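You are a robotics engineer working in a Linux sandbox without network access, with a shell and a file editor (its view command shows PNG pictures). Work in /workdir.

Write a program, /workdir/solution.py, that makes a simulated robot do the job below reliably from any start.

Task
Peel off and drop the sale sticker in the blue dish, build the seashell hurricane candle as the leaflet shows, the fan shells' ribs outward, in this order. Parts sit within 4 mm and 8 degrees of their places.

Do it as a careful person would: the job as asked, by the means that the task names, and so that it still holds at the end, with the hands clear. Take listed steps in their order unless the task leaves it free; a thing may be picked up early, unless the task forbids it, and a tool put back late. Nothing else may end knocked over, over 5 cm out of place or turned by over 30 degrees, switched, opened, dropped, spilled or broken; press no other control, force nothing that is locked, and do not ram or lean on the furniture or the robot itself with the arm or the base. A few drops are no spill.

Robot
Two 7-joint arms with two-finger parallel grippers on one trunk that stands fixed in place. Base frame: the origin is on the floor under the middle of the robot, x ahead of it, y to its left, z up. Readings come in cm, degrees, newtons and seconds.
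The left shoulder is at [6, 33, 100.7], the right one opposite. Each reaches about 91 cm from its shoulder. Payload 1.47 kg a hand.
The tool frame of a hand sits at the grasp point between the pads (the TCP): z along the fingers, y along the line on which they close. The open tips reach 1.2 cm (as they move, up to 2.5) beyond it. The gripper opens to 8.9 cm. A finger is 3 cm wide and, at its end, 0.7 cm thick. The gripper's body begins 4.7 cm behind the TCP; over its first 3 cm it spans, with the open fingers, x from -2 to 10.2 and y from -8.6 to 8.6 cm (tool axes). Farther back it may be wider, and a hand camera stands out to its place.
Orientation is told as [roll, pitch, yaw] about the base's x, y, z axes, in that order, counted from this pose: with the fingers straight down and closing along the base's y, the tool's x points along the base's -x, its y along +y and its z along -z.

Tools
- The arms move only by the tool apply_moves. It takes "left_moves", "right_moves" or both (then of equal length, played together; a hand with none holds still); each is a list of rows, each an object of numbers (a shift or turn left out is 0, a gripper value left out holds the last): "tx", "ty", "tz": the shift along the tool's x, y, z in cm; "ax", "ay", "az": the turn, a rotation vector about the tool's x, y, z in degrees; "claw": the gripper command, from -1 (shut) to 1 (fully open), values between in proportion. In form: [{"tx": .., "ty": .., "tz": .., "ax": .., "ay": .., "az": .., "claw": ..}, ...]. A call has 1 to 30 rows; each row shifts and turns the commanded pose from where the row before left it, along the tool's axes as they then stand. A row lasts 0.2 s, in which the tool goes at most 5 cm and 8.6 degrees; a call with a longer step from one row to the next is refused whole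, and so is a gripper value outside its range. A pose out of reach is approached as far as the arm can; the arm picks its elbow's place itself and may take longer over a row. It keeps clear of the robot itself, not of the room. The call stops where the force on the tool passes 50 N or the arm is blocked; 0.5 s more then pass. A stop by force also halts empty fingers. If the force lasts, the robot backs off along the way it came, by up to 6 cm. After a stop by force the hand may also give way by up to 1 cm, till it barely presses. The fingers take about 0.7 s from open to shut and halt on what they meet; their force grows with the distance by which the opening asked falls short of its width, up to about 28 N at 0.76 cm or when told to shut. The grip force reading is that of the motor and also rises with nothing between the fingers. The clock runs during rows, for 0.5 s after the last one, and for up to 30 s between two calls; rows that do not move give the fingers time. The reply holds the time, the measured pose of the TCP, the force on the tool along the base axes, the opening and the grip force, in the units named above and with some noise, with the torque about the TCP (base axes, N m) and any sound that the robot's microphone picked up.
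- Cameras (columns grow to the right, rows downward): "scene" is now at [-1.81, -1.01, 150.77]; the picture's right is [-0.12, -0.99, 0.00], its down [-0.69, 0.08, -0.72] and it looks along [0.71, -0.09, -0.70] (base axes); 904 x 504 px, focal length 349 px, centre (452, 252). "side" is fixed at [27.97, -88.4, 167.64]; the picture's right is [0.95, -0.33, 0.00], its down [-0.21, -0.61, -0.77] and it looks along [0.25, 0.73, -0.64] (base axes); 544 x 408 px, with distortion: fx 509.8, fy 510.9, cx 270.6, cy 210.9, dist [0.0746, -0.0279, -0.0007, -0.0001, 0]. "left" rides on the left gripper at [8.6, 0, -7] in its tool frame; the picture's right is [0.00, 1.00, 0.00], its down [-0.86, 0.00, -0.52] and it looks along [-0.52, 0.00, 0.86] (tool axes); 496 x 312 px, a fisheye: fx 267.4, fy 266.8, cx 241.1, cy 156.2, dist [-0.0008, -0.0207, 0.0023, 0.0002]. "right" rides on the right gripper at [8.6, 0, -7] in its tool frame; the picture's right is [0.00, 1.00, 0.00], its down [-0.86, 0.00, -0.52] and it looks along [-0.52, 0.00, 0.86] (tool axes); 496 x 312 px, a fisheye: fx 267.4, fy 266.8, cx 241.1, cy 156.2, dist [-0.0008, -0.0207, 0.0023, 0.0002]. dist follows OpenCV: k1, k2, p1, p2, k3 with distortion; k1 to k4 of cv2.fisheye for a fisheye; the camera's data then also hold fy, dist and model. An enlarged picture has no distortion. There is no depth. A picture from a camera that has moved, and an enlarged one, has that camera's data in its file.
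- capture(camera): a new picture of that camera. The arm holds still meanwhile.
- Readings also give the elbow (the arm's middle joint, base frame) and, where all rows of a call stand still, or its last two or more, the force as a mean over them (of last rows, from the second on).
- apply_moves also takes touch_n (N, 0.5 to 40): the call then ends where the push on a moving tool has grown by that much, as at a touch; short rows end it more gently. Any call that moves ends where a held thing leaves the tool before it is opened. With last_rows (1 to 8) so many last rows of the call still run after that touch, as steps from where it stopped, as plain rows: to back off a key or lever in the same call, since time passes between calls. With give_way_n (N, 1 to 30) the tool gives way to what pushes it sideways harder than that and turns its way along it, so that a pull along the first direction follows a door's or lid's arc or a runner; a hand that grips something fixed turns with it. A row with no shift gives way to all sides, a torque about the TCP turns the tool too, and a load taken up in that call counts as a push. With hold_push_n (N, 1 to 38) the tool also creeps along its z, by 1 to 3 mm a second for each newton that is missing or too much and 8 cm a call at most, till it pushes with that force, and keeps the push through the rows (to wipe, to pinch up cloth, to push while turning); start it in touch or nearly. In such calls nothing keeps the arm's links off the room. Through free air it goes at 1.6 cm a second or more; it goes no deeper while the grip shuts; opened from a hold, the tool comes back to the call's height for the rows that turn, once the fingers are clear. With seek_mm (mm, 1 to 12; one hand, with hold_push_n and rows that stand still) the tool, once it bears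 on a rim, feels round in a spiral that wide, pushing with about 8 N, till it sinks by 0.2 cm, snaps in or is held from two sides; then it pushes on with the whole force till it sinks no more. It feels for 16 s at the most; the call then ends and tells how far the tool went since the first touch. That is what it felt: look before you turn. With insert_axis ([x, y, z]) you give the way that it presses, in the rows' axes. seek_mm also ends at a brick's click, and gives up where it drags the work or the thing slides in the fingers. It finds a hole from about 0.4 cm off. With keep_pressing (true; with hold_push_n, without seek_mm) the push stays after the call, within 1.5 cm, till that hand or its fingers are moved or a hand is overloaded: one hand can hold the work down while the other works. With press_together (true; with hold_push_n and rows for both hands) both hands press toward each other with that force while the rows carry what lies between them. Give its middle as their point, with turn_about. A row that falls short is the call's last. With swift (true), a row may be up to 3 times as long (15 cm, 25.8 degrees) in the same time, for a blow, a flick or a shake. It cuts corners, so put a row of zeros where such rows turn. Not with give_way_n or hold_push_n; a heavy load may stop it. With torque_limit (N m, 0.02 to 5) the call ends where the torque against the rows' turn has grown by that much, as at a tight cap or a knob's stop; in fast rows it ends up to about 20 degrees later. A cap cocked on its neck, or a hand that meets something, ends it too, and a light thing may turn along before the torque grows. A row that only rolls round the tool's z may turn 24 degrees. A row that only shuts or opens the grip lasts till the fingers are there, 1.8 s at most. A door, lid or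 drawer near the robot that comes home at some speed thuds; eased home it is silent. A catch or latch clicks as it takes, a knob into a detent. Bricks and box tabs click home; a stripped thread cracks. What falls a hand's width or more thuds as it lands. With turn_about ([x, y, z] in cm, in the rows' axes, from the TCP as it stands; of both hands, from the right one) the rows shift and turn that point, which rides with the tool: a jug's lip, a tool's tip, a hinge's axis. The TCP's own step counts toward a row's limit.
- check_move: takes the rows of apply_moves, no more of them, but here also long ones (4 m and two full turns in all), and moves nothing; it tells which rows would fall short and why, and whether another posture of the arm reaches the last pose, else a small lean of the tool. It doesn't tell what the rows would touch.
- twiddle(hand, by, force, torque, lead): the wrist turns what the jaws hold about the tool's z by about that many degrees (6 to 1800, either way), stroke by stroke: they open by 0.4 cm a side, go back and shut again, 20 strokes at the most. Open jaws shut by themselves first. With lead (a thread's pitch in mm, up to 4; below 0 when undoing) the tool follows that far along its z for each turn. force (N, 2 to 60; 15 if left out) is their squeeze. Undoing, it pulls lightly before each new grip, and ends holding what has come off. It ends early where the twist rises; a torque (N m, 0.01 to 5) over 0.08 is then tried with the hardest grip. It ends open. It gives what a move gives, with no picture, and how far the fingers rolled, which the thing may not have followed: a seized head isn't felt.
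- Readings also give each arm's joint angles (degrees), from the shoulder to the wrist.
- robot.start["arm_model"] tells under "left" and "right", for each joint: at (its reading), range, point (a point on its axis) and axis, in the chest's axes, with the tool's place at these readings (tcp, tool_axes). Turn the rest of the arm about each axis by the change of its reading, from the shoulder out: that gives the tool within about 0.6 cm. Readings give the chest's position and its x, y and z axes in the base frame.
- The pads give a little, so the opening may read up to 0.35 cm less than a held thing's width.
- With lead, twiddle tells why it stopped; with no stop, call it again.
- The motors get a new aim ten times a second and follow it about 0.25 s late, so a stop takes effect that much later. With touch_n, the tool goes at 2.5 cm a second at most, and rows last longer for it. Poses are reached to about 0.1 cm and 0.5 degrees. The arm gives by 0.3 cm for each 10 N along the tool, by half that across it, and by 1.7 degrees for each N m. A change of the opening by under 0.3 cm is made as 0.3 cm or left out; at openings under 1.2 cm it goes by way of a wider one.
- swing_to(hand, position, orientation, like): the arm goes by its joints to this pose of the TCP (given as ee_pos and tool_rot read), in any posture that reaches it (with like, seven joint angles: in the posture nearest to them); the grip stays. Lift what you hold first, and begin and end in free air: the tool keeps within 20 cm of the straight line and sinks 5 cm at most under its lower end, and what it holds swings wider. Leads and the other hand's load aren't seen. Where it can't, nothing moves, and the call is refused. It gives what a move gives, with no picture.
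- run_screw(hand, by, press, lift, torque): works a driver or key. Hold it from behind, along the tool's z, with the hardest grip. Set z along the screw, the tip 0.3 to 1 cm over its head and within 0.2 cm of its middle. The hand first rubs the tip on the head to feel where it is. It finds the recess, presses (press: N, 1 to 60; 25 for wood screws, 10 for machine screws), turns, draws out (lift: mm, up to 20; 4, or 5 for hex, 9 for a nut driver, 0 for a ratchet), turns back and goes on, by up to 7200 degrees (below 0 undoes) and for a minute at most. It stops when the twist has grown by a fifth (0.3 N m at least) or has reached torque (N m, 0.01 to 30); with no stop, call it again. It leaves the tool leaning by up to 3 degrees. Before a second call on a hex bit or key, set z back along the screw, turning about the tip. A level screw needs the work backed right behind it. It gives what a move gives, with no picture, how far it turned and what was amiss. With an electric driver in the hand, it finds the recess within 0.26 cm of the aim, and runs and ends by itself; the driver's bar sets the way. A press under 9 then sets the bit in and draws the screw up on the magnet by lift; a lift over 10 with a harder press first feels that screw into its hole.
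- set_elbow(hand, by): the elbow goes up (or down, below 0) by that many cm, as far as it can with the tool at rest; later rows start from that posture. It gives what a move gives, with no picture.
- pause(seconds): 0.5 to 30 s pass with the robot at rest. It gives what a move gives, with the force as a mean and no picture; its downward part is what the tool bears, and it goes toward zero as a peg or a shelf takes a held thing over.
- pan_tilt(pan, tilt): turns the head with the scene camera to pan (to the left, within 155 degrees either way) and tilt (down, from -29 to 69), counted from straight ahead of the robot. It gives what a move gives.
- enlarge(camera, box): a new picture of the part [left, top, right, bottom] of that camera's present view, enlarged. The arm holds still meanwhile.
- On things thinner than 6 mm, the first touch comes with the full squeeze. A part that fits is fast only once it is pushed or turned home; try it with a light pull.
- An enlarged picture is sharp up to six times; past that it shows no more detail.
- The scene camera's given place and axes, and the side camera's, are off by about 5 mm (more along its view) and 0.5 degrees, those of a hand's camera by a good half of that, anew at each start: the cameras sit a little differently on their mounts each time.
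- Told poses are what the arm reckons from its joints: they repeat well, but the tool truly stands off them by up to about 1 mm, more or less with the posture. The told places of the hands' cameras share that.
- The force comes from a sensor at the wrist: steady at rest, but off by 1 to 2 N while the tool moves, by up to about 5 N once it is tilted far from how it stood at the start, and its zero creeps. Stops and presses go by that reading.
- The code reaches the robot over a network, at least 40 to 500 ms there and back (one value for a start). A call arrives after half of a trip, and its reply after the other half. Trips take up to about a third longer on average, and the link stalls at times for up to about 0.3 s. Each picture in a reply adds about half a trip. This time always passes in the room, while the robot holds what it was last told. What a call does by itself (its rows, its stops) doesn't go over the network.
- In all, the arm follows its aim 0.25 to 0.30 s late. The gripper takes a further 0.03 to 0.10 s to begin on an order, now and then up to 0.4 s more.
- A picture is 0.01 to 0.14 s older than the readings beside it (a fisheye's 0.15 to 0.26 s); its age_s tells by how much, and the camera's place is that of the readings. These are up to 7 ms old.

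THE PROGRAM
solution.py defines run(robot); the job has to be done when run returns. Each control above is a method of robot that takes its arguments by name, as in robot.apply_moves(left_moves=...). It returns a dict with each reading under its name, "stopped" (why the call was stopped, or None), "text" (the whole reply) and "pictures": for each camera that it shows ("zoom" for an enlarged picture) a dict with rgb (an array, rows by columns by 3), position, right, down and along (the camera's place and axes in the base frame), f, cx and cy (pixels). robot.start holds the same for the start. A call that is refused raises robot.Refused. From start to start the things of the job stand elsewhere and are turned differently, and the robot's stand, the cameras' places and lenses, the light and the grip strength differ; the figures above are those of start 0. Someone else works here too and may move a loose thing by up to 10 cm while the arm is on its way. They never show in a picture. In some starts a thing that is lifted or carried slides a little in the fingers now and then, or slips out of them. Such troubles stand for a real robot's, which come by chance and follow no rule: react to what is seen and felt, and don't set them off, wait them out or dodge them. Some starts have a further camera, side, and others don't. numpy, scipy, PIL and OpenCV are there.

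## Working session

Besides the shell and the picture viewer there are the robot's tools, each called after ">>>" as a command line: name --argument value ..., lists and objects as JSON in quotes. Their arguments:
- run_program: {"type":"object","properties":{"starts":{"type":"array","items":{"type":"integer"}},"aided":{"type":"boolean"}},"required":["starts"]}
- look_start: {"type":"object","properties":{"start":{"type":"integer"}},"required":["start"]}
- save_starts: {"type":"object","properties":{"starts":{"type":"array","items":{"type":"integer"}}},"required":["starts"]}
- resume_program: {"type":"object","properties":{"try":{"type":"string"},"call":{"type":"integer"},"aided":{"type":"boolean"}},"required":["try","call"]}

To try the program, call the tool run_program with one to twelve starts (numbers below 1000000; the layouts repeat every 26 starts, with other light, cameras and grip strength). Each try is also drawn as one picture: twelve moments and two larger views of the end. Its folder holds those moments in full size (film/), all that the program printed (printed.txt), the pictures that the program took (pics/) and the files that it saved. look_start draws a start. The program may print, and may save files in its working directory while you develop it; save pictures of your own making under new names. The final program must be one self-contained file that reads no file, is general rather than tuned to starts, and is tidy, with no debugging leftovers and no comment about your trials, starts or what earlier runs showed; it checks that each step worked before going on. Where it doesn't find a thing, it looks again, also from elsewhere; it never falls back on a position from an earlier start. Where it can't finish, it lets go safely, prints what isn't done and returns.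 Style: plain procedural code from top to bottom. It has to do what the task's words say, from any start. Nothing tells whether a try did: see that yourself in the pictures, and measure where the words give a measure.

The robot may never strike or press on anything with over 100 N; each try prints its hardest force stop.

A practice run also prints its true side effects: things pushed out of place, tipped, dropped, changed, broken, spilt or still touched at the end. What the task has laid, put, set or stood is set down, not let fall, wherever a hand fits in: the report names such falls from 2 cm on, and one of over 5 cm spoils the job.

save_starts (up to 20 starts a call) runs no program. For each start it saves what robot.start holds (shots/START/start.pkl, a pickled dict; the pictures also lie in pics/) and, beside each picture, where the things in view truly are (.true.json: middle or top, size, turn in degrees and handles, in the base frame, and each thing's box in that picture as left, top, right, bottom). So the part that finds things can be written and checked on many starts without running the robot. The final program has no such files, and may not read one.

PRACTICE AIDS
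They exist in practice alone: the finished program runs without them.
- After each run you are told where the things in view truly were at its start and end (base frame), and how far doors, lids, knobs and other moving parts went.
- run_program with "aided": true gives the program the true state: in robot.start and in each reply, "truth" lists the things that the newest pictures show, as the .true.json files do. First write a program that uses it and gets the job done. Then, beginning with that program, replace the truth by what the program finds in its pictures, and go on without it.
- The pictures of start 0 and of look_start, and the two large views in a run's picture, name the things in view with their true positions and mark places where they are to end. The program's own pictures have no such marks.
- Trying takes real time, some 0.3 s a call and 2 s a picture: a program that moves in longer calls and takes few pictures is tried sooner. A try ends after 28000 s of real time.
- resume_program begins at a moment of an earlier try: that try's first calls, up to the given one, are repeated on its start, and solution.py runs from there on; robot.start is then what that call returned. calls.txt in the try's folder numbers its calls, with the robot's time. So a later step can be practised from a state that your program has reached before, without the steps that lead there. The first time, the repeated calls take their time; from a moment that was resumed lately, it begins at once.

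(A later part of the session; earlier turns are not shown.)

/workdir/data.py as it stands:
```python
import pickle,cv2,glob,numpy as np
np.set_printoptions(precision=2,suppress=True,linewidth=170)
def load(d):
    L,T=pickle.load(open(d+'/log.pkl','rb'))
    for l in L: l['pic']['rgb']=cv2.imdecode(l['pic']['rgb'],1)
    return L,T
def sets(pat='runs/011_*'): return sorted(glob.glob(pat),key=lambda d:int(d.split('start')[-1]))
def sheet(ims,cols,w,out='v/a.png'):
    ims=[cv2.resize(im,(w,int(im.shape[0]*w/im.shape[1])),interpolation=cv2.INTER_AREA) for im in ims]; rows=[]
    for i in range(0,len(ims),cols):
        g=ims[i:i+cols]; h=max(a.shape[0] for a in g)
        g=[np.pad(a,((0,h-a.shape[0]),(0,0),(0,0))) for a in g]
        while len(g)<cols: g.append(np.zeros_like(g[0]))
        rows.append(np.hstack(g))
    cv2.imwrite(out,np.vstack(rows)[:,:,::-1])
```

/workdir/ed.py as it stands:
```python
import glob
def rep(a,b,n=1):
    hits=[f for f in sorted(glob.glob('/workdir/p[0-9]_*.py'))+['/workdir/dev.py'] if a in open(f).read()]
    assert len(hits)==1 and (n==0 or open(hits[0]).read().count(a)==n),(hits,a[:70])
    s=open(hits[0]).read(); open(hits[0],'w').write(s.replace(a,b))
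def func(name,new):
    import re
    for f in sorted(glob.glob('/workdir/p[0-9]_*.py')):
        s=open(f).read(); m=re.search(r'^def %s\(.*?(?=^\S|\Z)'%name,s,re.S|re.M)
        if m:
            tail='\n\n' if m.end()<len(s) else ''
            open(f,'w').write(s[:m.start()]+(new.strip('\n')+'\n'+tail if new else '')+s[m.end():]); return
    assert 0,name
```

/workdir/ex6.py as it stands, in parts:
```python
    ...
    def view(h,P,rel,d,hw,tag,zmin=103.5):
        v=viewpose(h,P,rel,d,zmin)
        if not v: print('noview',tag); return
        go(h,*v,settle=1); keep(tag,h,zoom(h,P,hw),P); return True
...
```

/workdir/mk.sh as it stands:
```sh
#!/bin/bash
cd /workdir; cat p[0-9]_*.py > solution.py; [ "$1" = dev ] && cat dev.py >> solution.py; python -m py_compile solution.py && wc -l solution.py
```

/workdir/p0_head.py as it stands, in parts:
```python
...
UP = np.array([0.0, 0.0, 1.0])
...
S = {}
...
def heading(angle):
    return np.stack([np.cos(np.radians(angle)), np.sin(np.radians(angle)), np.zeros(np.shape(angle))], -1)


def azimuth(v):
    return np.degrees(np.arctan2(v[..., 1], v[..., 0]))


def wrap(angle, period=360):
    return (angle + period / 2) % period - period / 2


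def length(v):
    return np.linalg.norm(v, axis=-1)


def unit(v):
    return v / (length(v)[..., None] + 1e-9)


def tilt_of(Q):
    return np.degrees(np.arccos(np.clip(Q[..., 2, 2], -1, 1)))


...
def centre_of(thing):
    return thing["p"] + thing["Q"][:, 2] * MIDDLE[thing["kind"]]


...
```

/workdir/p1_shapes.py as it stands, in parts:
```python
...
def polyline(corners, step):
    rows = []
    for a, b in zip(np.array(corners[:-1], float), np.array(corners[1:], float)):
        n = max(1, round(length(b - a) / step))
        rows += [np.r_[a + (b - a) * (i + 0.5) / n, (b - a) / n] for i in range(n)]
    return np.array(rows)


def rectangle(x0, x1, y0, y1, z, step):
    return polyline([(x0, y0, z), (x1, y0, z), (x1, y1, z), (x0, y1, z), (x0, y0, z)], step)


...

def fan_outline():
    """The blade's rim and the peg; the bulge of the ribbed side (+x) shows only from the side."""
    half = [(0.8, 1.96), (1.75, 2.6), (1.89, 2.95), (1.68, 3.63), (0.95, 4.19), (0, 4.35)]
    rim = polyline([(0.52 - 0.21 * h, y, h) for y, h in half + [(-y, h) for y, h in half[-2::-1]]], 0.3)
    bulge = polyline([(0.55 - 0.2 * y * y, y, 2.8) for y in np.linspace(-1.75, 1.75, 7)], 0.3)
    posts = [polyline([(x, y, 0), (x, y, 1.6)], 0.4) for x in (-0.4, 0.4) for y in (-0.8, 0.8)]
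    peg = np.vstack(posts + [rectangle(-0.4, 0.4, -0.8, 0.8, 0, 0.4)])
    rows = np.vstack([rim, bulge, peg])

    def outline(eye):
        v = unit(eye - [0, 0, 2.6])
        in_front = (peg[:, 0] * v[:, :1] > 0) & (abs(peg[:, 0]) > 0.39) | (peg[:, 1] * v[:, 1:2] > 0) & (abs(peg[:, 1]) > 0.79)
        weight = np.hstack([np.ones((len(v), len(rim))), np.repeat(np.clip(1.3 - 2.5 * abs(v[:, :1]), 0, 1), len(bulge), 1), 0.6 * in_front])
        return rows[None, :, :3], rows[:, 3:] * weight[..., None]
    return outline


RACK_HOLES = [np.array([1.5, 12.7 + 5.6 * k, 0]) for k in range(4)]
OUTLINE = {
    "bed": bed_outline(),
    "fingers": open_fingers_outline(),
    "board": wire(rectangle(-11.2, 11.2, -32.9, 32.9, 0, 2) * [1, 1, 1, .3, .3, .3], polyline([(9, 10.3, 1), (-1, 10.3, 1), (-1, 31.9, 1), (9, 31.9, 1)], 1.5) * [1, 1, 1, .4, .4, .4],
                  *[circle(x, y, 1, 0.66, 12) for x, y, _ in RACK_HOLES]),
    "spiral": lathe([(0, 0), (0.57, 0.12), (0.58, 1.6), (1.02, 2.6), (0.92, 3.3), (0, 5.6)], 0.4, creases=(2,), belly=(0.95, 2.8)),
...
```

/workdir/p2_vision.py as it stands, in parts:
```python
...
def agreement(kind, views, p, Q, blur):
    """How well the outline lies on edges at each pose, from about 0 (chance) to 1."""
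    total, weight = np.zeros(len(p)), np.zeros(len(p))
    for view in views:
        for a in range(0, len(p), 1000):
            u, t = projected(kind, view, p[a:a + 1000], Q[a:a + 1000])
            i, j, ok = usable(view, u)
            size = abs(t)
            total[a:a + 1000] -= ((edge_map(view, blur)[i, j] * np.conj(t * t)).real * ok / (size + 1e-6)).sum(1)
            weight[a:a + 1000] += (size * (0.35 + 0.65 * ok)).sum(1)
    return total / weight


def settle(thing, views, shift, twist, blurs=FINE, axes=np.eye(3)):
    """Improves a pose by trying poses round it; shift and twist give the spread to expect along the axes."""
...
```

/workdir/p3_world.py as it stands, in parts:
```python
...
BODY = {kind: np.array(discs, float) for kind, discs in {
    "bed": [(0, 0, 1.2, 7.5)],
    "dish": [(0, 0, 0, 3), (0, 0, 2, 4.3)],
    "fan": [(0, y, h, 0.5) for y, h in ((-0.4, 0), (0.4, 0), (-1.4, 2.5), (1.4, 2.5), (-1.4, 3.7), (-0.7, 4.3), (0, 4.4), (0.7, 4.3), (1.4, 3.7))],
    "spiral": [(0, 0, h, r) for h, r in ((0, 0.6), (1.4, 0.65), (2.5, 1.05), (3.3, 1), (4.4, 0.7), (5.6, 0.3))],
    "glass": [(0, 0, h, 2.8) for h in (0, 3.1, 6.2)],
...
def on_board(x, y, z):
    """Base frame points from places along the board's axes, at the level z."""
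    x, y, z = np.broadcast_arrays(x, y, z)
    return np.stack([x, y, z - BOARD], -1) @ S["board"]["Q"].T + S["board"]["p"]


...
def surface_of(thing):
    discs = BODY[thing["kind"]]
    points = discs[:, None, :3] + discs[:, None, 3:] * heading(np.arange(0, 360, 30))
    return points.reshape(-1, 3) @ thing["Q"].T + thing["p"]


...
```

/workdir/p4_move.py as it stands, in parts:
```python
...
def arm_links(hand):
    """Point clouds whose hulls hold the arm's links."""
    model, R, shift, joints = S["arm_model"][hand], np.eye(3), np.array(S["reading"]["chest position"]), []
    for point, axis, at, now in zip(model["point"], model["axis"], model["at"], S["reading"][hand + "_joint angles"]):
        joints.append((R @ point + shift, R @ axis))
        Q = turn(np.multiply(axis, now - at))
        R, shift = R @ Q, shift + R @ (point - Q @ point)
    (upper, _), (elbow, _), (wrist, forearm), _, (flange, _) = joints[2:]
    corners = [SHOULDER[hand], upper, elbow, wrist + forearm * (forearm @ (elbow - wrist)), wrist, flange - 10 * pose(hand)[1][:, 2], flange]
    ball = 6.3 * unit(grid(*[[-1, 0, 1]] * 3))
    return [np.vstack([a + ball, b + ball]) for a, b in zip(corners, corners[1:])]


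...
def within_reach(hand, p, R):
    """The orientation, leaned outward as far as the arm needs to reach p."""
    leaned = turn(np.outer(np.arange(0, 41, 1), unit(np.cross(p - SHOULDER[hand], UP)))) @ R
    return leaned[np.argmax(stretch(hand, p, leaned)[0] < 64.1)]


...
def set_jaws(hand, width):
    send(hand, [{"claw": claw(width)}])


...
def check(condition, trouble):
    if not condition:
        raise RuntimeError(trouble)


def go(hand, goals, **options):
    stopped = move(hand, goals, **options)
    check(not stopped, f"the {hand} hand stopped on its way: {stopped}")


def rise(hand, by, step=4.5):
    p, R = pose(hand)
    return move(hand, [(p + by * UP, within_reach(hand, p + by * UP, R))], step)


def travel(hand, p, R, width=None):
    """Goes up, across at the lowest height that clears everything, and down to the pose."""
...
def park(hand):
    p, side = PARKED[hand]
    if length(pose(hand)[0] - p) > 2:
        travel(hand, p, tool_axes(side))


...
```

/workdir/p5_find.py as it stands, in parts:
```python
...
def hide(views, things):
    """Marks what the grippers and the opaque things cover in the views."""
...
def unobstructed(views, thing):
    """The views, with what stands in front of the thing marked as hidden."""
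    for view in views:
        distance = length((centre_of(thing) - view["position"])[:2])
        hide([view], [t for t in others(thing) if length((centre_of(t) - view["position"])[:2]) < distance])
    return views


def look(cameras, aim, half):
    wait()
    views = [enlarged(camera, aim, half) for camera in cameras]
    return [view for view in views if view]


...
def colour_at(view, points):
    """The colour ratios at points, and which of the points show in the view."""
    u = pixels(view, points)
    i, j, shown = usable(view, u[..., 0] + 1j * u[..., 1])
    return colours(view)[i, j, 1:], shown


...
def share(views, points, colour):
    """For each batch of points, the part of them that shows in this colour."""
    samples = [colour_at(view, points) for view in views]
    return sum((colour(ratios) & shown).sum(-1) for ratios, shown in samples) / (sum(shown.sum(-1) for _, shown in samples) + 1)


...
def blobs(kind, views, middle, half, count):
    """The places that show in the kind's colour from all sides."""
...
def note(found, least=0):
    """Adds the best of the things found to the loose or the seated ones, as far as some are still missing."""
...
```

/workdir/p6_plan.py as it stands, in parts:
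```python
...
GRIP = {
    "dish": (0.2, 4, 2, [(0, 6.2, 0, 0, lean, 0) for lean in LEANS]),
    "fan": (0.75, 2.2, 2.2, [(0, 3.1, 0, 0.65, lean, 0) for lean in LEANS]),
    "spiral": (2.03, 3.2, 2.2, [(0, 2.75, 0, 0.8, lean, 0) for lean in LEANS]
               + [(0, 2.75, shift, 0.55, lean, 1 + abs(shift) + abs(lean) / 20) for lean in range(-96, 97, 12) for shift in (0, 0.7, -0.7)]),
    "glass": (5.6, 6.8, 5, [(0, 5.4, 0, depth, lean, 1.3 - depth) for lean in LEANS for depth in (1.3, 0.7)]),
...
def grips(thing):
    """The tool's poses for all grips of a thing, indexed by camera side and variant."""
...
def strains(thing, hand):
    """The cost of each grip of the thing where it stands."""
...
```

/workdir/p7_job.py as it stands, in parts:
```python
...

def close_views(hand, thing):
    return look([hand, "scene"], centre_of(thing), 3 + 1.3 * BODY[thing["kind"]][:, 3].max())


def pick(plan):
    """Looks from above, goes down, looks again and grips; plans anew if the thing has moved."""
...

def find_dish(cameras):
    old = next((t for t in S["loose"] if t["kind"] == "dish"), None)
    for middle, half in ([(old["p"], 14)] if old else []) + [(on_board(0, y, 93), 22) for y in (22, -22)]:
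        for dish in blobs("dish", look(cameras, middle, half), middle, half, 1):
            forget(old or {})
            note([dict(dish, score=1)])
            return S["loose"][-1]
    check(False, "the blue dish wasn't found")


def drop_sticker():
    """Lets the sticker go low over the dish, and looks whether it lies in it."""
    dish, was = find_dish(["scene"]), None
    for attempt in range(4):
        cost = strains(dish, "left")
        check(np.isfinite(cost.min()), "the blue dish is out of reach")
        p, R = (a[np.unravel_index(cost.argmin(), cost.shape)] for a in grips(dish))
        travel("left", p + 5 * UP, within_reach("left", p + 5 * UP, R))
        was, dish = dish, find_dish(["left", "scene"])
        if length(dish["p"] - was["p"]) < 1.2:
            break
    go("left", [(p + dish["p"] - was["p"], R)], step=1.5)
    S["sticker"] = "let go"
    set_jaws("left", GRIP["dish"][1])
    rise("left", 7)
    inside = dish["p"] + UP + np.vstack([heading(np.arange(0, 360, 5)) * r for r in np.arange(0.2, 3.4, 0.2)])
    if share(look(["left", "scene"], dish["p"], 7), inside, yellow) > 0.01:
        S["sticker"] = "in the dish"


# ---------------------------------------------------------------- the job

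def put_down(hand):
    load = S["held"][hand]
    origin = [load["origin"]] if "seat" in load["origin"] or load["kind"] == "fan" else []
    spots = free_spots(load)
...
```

View /workdir/v/a.png

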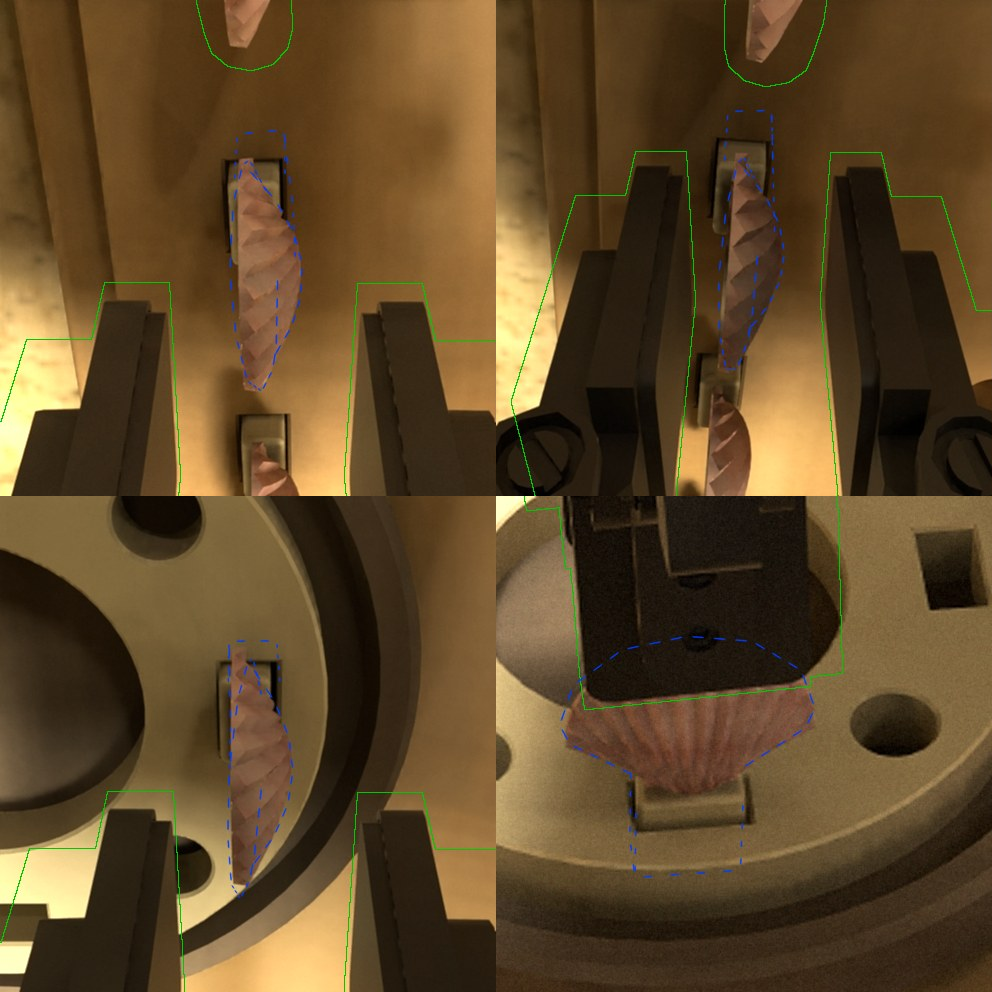

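```bash
cd /workdir && cat >> vis.py <<'E'
import pickle,glob
np.set_printoptions(precision=2,suppress=True,linewidth=200)
def undump(f):
    V,t,s,T=pickle.load(open(f,'rb')); S.clear(); S.update(s)
    for v in V: v['rgb']=cv2.imdecode(v['rgb'],1)
    hide(V,[]); return V,t,(T['things'] if isinstance(T,dict) else T)
_NAME={'fan':'fan shell','spiral':'spiral','glass':'small glass','candle':'candle','chimney':'chimney','dish':'blue dish','bed':'wax bed'}
_HC={'fan':2.2,'spiral':2.8,'glass':3.1,'candle':3.75,'chimney':6,'dish':.95,'bed':0}
def err(t,T):
    c=t['p']+t['Q'][:,2]*_HC[t['kind']]; L=[x for x in T if _NAME[t['kind']] in x['name'] and 'size' in x]
    b=min(L,key=lambda x:length(c-x['centre'])); return np.r_[c-b['centre'],wrap(azimuth(t['Q'][:,0])-b['yaw']-270),tilt_of(t['Q'])-b['tilt']]
E
cat > t12.py <<'E'
from vis import *
def fan_outline(x0=.52,sl=-.21,pk=.55,cv=.2,hb=2.8,thick=None):
    half = [(0.8, 1.96), (1.75, 2.6), (1.89, 2.95), (1.68, 3.63), (0.95, 4.19), (0, 4.35)]
    rim = polyline([(x0+sl*h, y, h) for y, h in half + [(-y, h) for y, h in half[-2::-1]]], 0.3)
    bulge = polyline([(pk - cv * y * y, y, hb) for y in np.linspace(-1.75, 1.75, 7)], 0.3)
    posts = [polyline([(x, y, 0), (x, y, 1.6)], 0.4) for x in (-0.4, 0.4) for y in (-0.8, 0.8)]
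    peg = np.vstack(posts + [rectangle(-0.4, 0.4, -0.8, 0.8, 0, 0.4)])
    rows = np.vstack([rim, bulge, peg])
    def outline(eye):
        v = unit(eye - [0, 0, 2.6])
        in_front = (peg[:, 0] * v[:, :1] > 0) & (abs(peg[:, 0]) > 0.39) | (peg[:, 1] * v[:, 1:2] > 0) & (abs(peg[:, 1]) > 0.79)
        weight = np.hstack([np.ones((len(v), len(rim))), np.repeat(np.clip(1.3 - 2.5 * abs(v[:, :1]), 0, 1), len(bulge), 1), 0.6 * in_front])
        return rows[None, :, :3], rows[:, 3:] * weight[..., None]
    return outline
cases=[]
for n in('d013_sight','d019_sight','d025_sight','d026_sight','d032_sight','d031_in'):
    V,t,T=undump(f'runs/017_start5/{n}.pkl'); cases.append((unobstructed(V[:1],t),t,T,dict(S)))
V,t,T=undump('runs/017_start5/d022_area.pkl'); A=dict(S); F=[c[1] for c in cases[:1]+cases[4:5]]
for t in F: cases.append((V,t,T,A))
for par in [(.52,-.21),(-.2,0),(-.15,0),(-.1,0),(-.2,0,.6,.18,3),(-.2,0,.55,.17,3),(-.2,0,.55,.2,3.2),(-.2,0,.5,.16,2.8),(-.15,0,.6,.18,3)]:
    OUTLINE['fan']=fan_outline(*par); o=[]
    for V,t,T,s in cases:
        S.update(s); r=settle(t,V,[.25,.25,0],[0,0,5]); o.append(np.r_[r['score'],err(r,T)[[0,1,3]]])
    o=np.array(o); print(par,o[:,0],o[:,1],o[:,3].round())
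E
python t12.py
```

```text
(0.52, -0.21) [0.62 0.63 0.65 0.51 0.59 0.63 0.53 0.53] [-0.13 -0.11 -0.12 -0.13 -0.09 -0.14  0.06  0.05] [-2. -3.  4.  6. -3. -0. -1.  0.]
(-0.2, 0) [0.58 0.56 0.58 0.61 0.55 0.64 0.44 0.41] [ 0.02  0.07  0.05  0.04  0.07 -0.02  0.08  0.12] [-0.  1. -3.  1.  1. -1.  2.  2.]
(-0.15, 0) [0.56 0.54 0.5  0.6  0.54 0.55 0.44 0.42] [0.11 0.15 0.09 0.08 0.16 0.05 0.13 0.16] [ 1.  2. -3.  0.  1. -2.  1.  1.]
(-0.1, 0) [0.54 0.52 0.48 0.58 0.54 0.53 0.45 0.41] [0.16 0.2  0.15 0.13 0.21 0.1  0.19 0.2 ] [ 1.  3. -4.  0.  2. -2.  1. -1.]
(-0.2, 0, 0.6, 0.18, 3) [0.69 0.66 0.67 0.69 0.65 0.73 0.44 0.42] [ 0.05  0.07  0.07  0.03  0.11 -0.02  0.08  0.12] [-0.  1. -3.  0.  1. -1.  2.  2.]
(-0.2, 0, 0.55, 0.17, 3) [0.65 0.62 0.64 0.64 0.63 0.69 0.44 0.41] [ 0.03  0.06  0.05  0.02  0.09 -0.02  0.08  0.12] [-0.  1. -3.  1.  1. -1.  2.  2.]
(-0.2, 0, 0.55, 0.2, 3.2) [0.59 0.6  0.61 0.61 0.6  0.65 0.43 0.4 ] [ 0.04  0.07  0.1   0.03  0.08 -0.01  0.08  0.09] [ 0.  1. -3.  1.  1. -1.  2. -1.]
(-0.2, 0, 0.5, 0.16, 2.8) [0.57 0.56 0.6  0.59 0.56 0.62 0.43 0.42] [ 0.04  0.07  0.06  0.04  0.09 -0.03  0.08  0.12] [ 0.  2. -3.  1.  1. -1.  2.  2.]
(-0.15, 0, 0.6, 0.18, 3) [0.66 0.61 0.61 0.66 0.64 0.64 0.45 0.42] [0.07 0.14 0.11 0.06 0.14 0.03 0.14 0.17] [-0.  2. -3.  1.  1. -1.  1.  2.]
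```

```bash
cd /workdir && python - <<'E'
s=open('t12.py').read()
s=s.replace("def fan_outline(x0=.52,sl=-.21,pk=.55,cv=.2,hb=2.8,thick=None):","def fan_outline(x0=.52,sl=-.21,pk=.55,cv=.2,hb=2.8,thick=0,k=10):")
s=s.replace("        return rows[None, :, :3], rows","""        P=np.repeat(rows[None,:,:3],len(v),0); n=unit(np.cross(rim[:,3:],[1,0,0]))
        P[:,:len(rim),0]+=thick*np.clip(-k*(v@n.T)*v[:,:1],0,1)
        return P, rows""")
s=s[:s.index("for par in")]+"for par in [(-.22,0,.6,.18,3,t,k) for t in(0,.2,.3,.45) for k in (4,10)]+[(-.26,0,.6,.18,3,.3),(-.3,0,.6,.18,3,.35)]:"+s[s.index("\n    OUTLINE['fan']"):]
open('t12.py','w').write(s)
E
python t12.py
```

```text
(-0.22, 0, 0.6, 0.18, 3, 0, 4) [0.7  0.69 0.69 0.68 0.65 0.75 0.44 0.41] [ 0.03  0.05  0.04  0.03  0.06 -0.02  0.06  0.1 ] [-0.  1. -3.  1.  1. -1.  2.  3.]
(-0.22, 0, 0.6, 0.18, 3, 0, 10) [0.7  0.69 0.69 0.68 0.65 0.75 0.44 0.41] [ 0.03  0.05  0.04  0.03  0.06 -0.02  0.06  0.1 ] [-0.  1. -3.  1.  1. -1.  2.  3.]
(-0.22, 0, 0.6, 0.18, 3, 0.2, 4) [0.7  0.69 0.7  0.68 0.65 0.75 0.5  0.49] [ 0.03  0.04  0.04  0.02  0.07 -0.03  0.15  0.12] [-0.  1. -3.  1.  1. -1. -0.  1.]
(-0.22, 0, 0.6, 0.18, 3, 0.2, 10) [0.7  0.69 0.69 0.67 0.65 0.75 0.52 0.49] [ 0.03  0.05  0.04  0.03  0.1  -0.03  0.15  0.12] [-0.  1. -3.  1.  1. -1. -0.  1.]
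(-0.22, 0, 0.6, 0.18, 3, 0.3, 4) [0.7  0.69 0.69 0.68 0.65 0.75 0.52 0.5 ] [ 0.03  0.05  0.04  0.02  0.11 -0.02  0.17  0.16] [-0.  1. -3.  1.  1. -1.  0. -0.]
(-0.22, 0, 0.6, 0.18, 3, 0.3, 10) [0.7  0.69 0.7  0.67 0.66 0.75 0.52 0.5 ] [ 0.03  0.04  0.04  0.03  0.11 -0.03  0.18  0.12] [-0.  1. -3.  1.  1. -1.  1.  0.]
(-0.22, 0, 0.6, 0.18, 3, 0.45, 4) [0.7  0.69 0.69 0.67 0.66 0.75 0.52 0.51] [ 0.03  0.05  0.04  0.04  0.11 -0.03  0.22  0.2 ] [-0.  1. -3.  1.  1. -1. -0. -0.]
(-0.22, 0, 0.6, 0.18, 3, 0.45, 10) [0.69 0.69 0.7  0.66 0.66 0.75 0.53 0.52] [ 0.04  0.05  0.04  0.04  0.11 -0.03  0.23  0.21] [-1.  1. -3.  2.  1. -1.  0.  0.]
(-0.26, 0, 0.6, 0.18, 3, 0.3) [0.7  0.74 0.74 0.67 0.69 0.79 0.51 0.5 ] [ 0.01  0.02  0.01  0.01  0.03 -0.05  0.1   0.13] [-0.  1. -3.  1.  1. -1.  1.  0.]
(-0.3, 0, 0.6, 0.18, 3, 0.35) [0.72 0.77 0.77 0.65 0.72 0.8  0.52 0.51] [-0.05 -0.01 -0.01 -0.02  0.   -0.07  0.09  0.09] [-1.  1. -3.  1.  1. -1.  1. -1.]
```

```bash
cd /workdir && python - <<'E'
from ed import *
func('fan_outline','''def fan_outline():
    """The blade's rim and the peg; the bulge of the ribbed side (+x) shows only from the side."""
    half = [(0.8, 1.96), (1.75, 2.6), (1.89, 2.95), (1.68, 3.63), (0.95, 4.19), (0, 4.35)]
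    rim = polyline([(-0.28, y, h) for y, h in half + [(-y, h) for y, h in half[-2::-1]]], 0.3)
    bulge = polyline([(0.6 - 0.18 * y * y, y, 3) for y in np.linspace(-1.75, 1.75, 7)], 0.3)
    posts = [polyline([(x, y, 0), (x, y, 1.6)], 0.4) for x in (-0.4, 0.4) for y in (-0.8, 0.8)]
    peg = np.vstack(posts + [rectangle(-0.4, 0.4, -0.8, 0.8, 0, 0.4)])
    rows, outward = np.vstack([rim, bulge, peg]), unit(np.cross(rim[:, 3:], [1, 0, 0]))

    def outline(eye):
        v = unit(eye - [0, 0, 2.6])
        points = np.repeat(rows[None, :, :3], len(v), 0)
        points[:, :len(rim), 0] += 0.3 * np.clip(-10 * (v @ outward.T) * v[:, :1], 0, 1)
        in_front = (peg[:, 0] * v[:, :1] > 0) & (abs(peg[:, 0]) > 0.39) | (peg[:, 1] * v[:, 1:2] > 0) & (abs(peg[:, 1]) > 0.79)
        weight = np.hstack([np.ones((len(v), len(rim))), np.repeat(np.clip(1.3 - 2.5 * abs(v[:, :1]), 0, 1), len(bulge), 1), 0.6 * in_front])
        return points, rows[:, 3:] * weight[..., None]
    return outline
''')
rep("ball = 6.3 * unit","ball = 5.5 * unit")
func('close_views','''def close_views(hand, thing):
    """Close pictures of a thing from the hand and, unless the arm is in the way, from the head."""
    views = look([hand, "scene"], centre_of(thing), 3 + 1.3 * BODY[thing["kind"]][:, 3].max())
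    return [view for view in views if view["camera"] == hand or colour_at(view, surface_of(thing))[1].mean() > 0.15]
''')
func('find_dish','''def find_dish(middle, half):
    """Looks for the dish round middle and notes where it stands; returns it, or None."""
    for dish in blobs("dish", look(["left", "scene"], middle, half), middle, half, 1):
        S["loose"] = [t for t in S["loose"] if t["kind"] != "dish"]
        note([dict(dish, score=1)])
        return S["loose"][-1]
''')
func('drop_sticker','''def drop_sticker():
    """Lets the sticker go low over the dish, and looks whether it lies in it."""
    dish = next((t for t in S["loose"] if t["kind"] == "dish"), None)
    for attempt in range(4):
        if not dish:
            park("left")
            dish = find_dish(on_board(0, 22, 93), 22) or find_dish(on_board(0, -22, 93), 22)
        check(dish, "the blue dish wasn't found")
        cost = strains(dish, "left")
        check(np.isfinite(cost.min()), "the blue dish is out of reach")
        p, R = (a[np.unravel_index(cost.argmin(), cost.shape)] for a in grips(dish))
        travel("left", p + 5 * UP, within_reach("left", p + 5 * UP, R))
        was, dish = dish, find_dish(dish["p"], 13)
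        if dish and length(dish["p"] - was["p"]) < 1.2:
            break
    else:
        check(False, "the hand didn't get over the blue dish")
    go("left", [(p + dish["p"] - was["p"], R)], step=1.5)
    S["sticker"] = "let go"
    set_jaws("left", GRIP["dish"][1])
    rise("left", 7)
    inside = dish["p"] + UP + np.vstack([heading(np.arange(0, 360, 5)) * r for r in np.arange(0.2, 3.4, 0.2)])
    if share(look(["left", "scene"], dish["p"], 7), inside, yellow) > 0.01:
        S["sticker"] = "in the dish"
''')
rep("total, weight = np.zeros(len(p)), np.zeros(len(p))","total, weight = np.zeros(len(p)), np.full(len(p), 1e-6)")
E
./mk.sh dev
```

```text
1533 solution.py
```

>>> run_program --starts '[0,5,3,6]' --aided true

```text
start 0: the program ran to its end; ended at 668 s after 475 calls; force stops 0; side effects: none; picture: runs/018_start0/film.png
truly, at the start (base frame, cm): sale sticker middle [42.2, -21.3, 97.9], turned -132.0 degrees; blue dish middle [45.6, 27.4, 93.1], turned 4.0 degrees; wax bed middle [53.8, -6.0, 93.4], turned -90.0 degrees; pink fan shell middle [61.2, 23.5, 94.4], turned -90.0 degrees; brown spiral shell middle [54.6, 29.1, 93.8], turned -178.0 degrees; pink fan shell middle [61.2, 17.9, 94.4], turned -90.0 degrees; brown spiral shell middle [68.1, 13.8, 93.8], turned -176.0 degrees; pink fan shell middle [61.2, 12.3, 94.4], turned -90.0 degrees; brown spiral shell middle [51.8, 14.0, 95.0], turned -135.0 degrees; pink fan shell middle [61.2, 6.7, 94.4], turned -90.0 degrees; brown spiral shell middle [50.7, 19.4, 95.0], turned -113.0 degrees; small glass middle [44.4, -23.3, 95.3], turned -132.0 degrees; tall orange candle middle [46.8, 8.0, 95.9], turned -90.0 degrees; glass chimney middle [60.5, -40.7, 97.8],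 turned -64.0 degrees; project board middle [53.8, -6.0, 92.1], turned -90.0 degrees; wax pouring pitcher middle [54.0, 42.0, 99.1], turned -130.0 degrees
truly, at the end (base frame, cm): sale sticker middle [45.8, 28.3, 92.4], turned -156.0 degrees; blue dish middle [45.9, 27.6, 93.0], turned 4.0 degrees; wax bed middle [53.6, -5.9, 93.4], turned -78.0 degrees; pink fan shell middle [58.2, -5.0, 95.6], turned 101.0 degrees; brown spiral shell middle [49.8, -3.4, 96.2], turned 150.0 degrees; pink fan shell middle [52.7, -1.4, 95.6], turned -169.0 degrees; brown spiral shell middle [57.5, -8.4, 96.2], turned -122.0 degrees; pink fan shell middle [54.6, -10.8, 95.6], turned 12.0 degrees; brown spiral shell middle [56.2, -2.1, 96.2], turned 132.0 degrees; pink fan shell middle [49.1, -6.9, 95.6], turned -78.0 degrees; brown spiral shell middle [51.1, -9.8, 96.2], turned -144.0 degrees; small glass middle [53.7, -6.0, 96.5], turned 96.0 degrees; tall orange candle middle [53.8, -5.9, 97.8], turned 124.0 degrees; glass chimney middle [53.5, -6.0, 99.4], turned -41.0 degrees; wax pouring pitcher middle [54.0, 42.0, 99.1], turned -130.0 degrees; kettle switch middle [45.4, 64.2, 94.8], turned to 0.0 degrees (shut 0.0, open 14.0)
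truly, parts that move: kettle switch turns from 0 (shut) to 14 (open) degrees: 0 at the start, 0 to 0 on the way, 0 at the end; kitchen scale tare button slides from 0 (shut) to 2 (open) mm: -0 at the start, -0 to -0 on the way, -0 at the end
The hurricane candle is built.

start 5: the program ran to its end; ended at 517 s after 317 calls; force stops 0; side effects: none; picture: runs/018_start5/film.png
truly, at the start (base frame, cm): sale sticker middle [50.3, -29.2, 97.9], turned 67.0 degrees; blue dish middle [47.2, 20.2, 93.2], turned -90.0 degrees; wax bed middle [53.8, -6.0, 93.4], turned -90.0 degrees; pink fan shell middle [61.2, 23.5, 94.4], turned -90.0 degrees; brown spiral shell middle [61.9, 28.0, 93.8], turned -67.0 degrees; pink fan shell middle [61.2, 17.9, 94.4], turned -90.0 degrees; brown spiral shell middle [68.1, 13.4, 93.8], turned 175.0 degrees; pink fan shell middle [61.2, 12.3, 94.4], turned -90.0 degrees; brown spiral shell middle [57.3, -19.8, 95.0], turned 127.0 degrees; pink fan shell middle [61.2, 6.7, 94.4], turned -90.0 degrees; brown spiral shell middle [50.9, 8.5, 95.0], turned -178.0 degrees; small glass middle [47.5, -28.0, 95.3], turned 67.0 degrees; tall orange candle middle [44.2, 8.9, 95.9], turned -45.0 degrees; glass chimney middle [60.3, -41.2, 97.8], turned -4.0 degrees; project board middle [53.8, -6.0, 92.1], turned -90.0 degrees; scallop shell middle [71.8, 3.8, 92.0], turned -86.0 degrees
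truly, at the end (base frame, cm): sale sticker middle [47.8, 19.6, 92.9], turned -173.0 degrees; blue dish middle [47.9, 20.3, 93.2], turned -91.0 degrees; wax bed middle [54.7, -6.8, 93.4], turned -86.0 degrees; pink fan shell middle [61.6, -7.1, 94.6], turned 108.0 degrees; brown spiral shell middle [61.9, 28.0, 93.8], turned -67.0 degrees; pink fan shell middle [57.4, -16.2, 92.7], turned 4.0 degrees; brown spiral shell middle [68.1, 13.4, 93.8], turned 175.0 degrees; pink fan shell middle [54.4, -2.1, 95.6], turned -176.0 degrees; brown spiral shell middle [57.6, -19.9, 95.0], turned 127.0 degrees; pink fan shell middle [49.7, -7.1, 95.6], turned -86.0 degrees; brown spiral shell middle [51.5, 8.5, 95.0], turned -179.0 degrees; small glass middle [46.5, -19.4, 95.3], turned -167.0 degrees; tall orange candle middle [44.8, 9.0, 95.9], turned -46.0 degrees; glass chimney middle [60.3, -41.3, 97.8], turned -5.0 degrees; wax pouring pitcher middle [54.0, 42.0, 99.1], turned -130.0 degrees; kettle switch middle [45.4, 64.2, 94.8], turned to 0.0 degrees (shut 0.0, open 14.0)
truly, parts that move: kettle switch turns from 0 (shut) to 14 (open) degrees: 0 at the start, 0 to 0 on the way, 0 at the end; kitchen scale tare button slides from 0 (shut) to 2 (open) mm: -0 at the start, -0 to -0 on the way, -0 at the end
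Trouble: the fan doesn't sit right
Trouble: the spiral isn't where it was
Trouble: the spiral isn't where it was
Not done: spiral, spiral, spiral, spiral, glass, candle, chimney

start 3: the program ran to its end; ended at 698 s after 443 calls; force stops 0; side effects: none; picture: runs/018_start3/film.png
truly, at the start (base frame, cm): sale sticker middle [44.7, -24.0, 97.9], turned -164.0 degrees; blue dish middle [45.5, 20.5, 93.2], turned -63.0 degrees; wax bed middle [53.8, -6.0, 93.4], turned -90.0 degrees; pink fan shell middle [61.2, 23.5, 94.4], turned -90.0 degrees; brown spiral shell middle [58.7, 29.9, 93.8], turned -63.0 degrees; pink fan shell middle [61.2, 17.9, 94.4], turned -90.0 degrees; brown spiral shell middle [71.2, 12.2, 93.8], turned -36.0 degrees; pink fan shell middle [61.2, 12.3, 94.4], turned -90.0 degrees; brown spiral shell middle [51.9, 9.4, 95.0], turned -25.0 degrees; pink fan shell middle [61.2, 6.7, 94.4], turned -90.0 degrees; brown spiral shell middle [66.1, 12.3, 93.8], turned 83.0 degrees; small glass middle [45.5, -26.9, 95.3], turned -164.0 degrees; tall orange candle middle [46.8, 8.0, 95.9], turned -90.0 degrees; glass chimney middle [60.1, -39.0, 97.9], turned 1.0 degrees; project board middle [53.8, -6.0, 92.1], turned -90.0 degrees; wax pouring pitcher middle [54.0, 42.0, 99.1], turned -130.0 degrees
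truly, at the end (base frame, cm): sale sticker middle [45.6, 20.0, 92.9], turned 177.0 degrees; blue dish middle [45.7, 20.5, 93.2], turned -63.0 degrees; wax bed middle [53.6, -6.3, 93.4], turned -103.0 degrees; pink fan shell middle [56.2, 0.4, 94.5], turned 176.0 degrees; brown spiral shell middle [57.5, -3.8, 96.2], turned -29.0 degrees; pink fan shell middle [49.1, -5.3, 95.6], turned -103.0 degrees; brown spiral shell middle [56.0, -10.2, 96.2], turned -4.0 degrees; pink fan shell middle [58.2, -7.4, 95.6], turned 77.0 degrees; brown spiral shell middle [51.2, -2.4, 96.2], turned -174.0 degrees; pink fan shell middle [52.6, -10.9, 95.6], turned -13.0 degrees; brown spiral shell middle [49.7, -8.8, 96.2], turned 25.0 degrees; small glass middle [53.6, -6.4, 96.5], turned -166.0 degrees; tall orange candle middle [47.2, 7.9, 95.9], turned -91.0 degrees; glass chimney middle [60.2, -39.0, 97.9], turned 0.0 degrees; project board middle [53.9, -6.0, 92.1], turned -90.0 degrees; scallop shell middle [71.8, 3.8, 92.0], turned -86.0 degrees
truly, parts that move: kettle switch turns from 0 (shut) to 14 (open) degrees: 0 at the start, 0 to 0 on the way, 0 at the end; kitchen scale tare button slides from 0 (shut) to 2 (open) mm: -0 at the start, -0 to -0 on the way, -0 at the end
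Trouble: the glass isn't where it was
Trouble: the right hand stopped on its way: the arm fell short
While setting down: the right hand stopped on its way: the arm fell short
Trouble: the right hand stopped on its way: the arm fell short
Trouble: the right hand stopped on its way: the arm fell short
Not done: candle, chimney

start 6: the program ran to its end; ended at 596 s after 338 calls; force stops 0; side effects: fan shell on the floor; picture: runs/018_start6/film.png
truly, at the start (base frame, cm): sale sticker middle [50.3, -14.8, 97.9], turned -102.0 degrees; blue dish middle [45.9, 28.7, 93.2], turned 31.0 degrees; wax bed middle [53.8, -1.0, 93.4], turned -90.0 degrees; pink fan shell middle [61.2, 28.5, 94.4], turned -90.0 degrees; brown spiral shell middle [55.3, 28.5, 95.0], turned -90.0 degrees; pink fan shell middle [61.2, 22.9, 94.4], turned -90.0 degrees; brown spiral shell middle [69.1, 21.5, 93.8], turned 52.0 degrees; pink fan shell middle [61.2, 17.3, 94.4], turned -90.0 degrees; brown spiral shell middle [70.2, 16.3, 93.8], turned 21.0 degrees; pink fan shell middle [61.2, 11.7, 94.4], turned -90.0 degrees; brown spiral shell middle [45.0, 19.2, 95.0], turned 85.0 degrees; small glass middle [53.3, -15.4, 95.3], turned -102.0 degrees; tall orange candle middle [46.8, 13.0, 95.9], turned -90.0 degrees; glass chimney middle [61.1, -34.6, 97.8], turned 174.0 degrees; project board middle [53.8, -1.0, 92.1], turned -90.0 degrees; whelk shell middle [71.0, -2.8, 92.3], turned 64.0 degrees
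truly, at the end (base frame, cm): sale sticker middle [46.8, 27.1, 93.6], turned -151.0 degrees; blue dish middle [45.7, 28.7, 93.2], turned 31.0 degrees; wax bed middle [52.3, -1.1, 93.4], turned -101.0 degrees; pink fan shell middle [51.4, -5.8, 95.6], turned -11.0 degrees; brown spiral shell middle [55.1, 28.5, 95.0], turned -90.0 degrees; pink fan shell middle [28.1, 45.4, 0.5], turned 169.0 degrees; brown spiral shell middle [69.1, 21.5, 93.8], turned 52.0 degrees; pink fan shell middle [57.1, -2.1, 95.6], turned 79.0 degrees; brown spiral shell middle [70.2, 16.3, 93.8], turned 21.0 degrees; pink fan shell middle [53.1, 3.6, 95.6], turned 170.0 degrees; brown spiral shell middle [44.8, 19.2, 95.0], turned 85.0 degrees; small glass middle [46.0, -14.4, 95.3], turned -163.0 degrees; tall orange candle middle [46.6, 13.0, 95.9], turned -90.0 degrees; glass chimney middle [61.1, -34.6, 97.8], turned 174.0 degrees; wax pouring pitcher middle [54.0, 47.0, 99.1], turned -130.0 degrees; trivet middle [54.0, 47.0, 91.9], turned -90.0 degrees
truly, parts that move: kitchen scale tare button slides from 0 (shut) to 2 (open) mm: -0 at the start, -0 to -0 on the way, -0 at the end
Trouble: the fan doesn't sit right
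Trouble: the fan didn't come up: None
Trouble: the right hand stopped on its way: the arm fell short
Not done: fan, spiral, spiral, spiral, spiral, glass, candle, chimney
```

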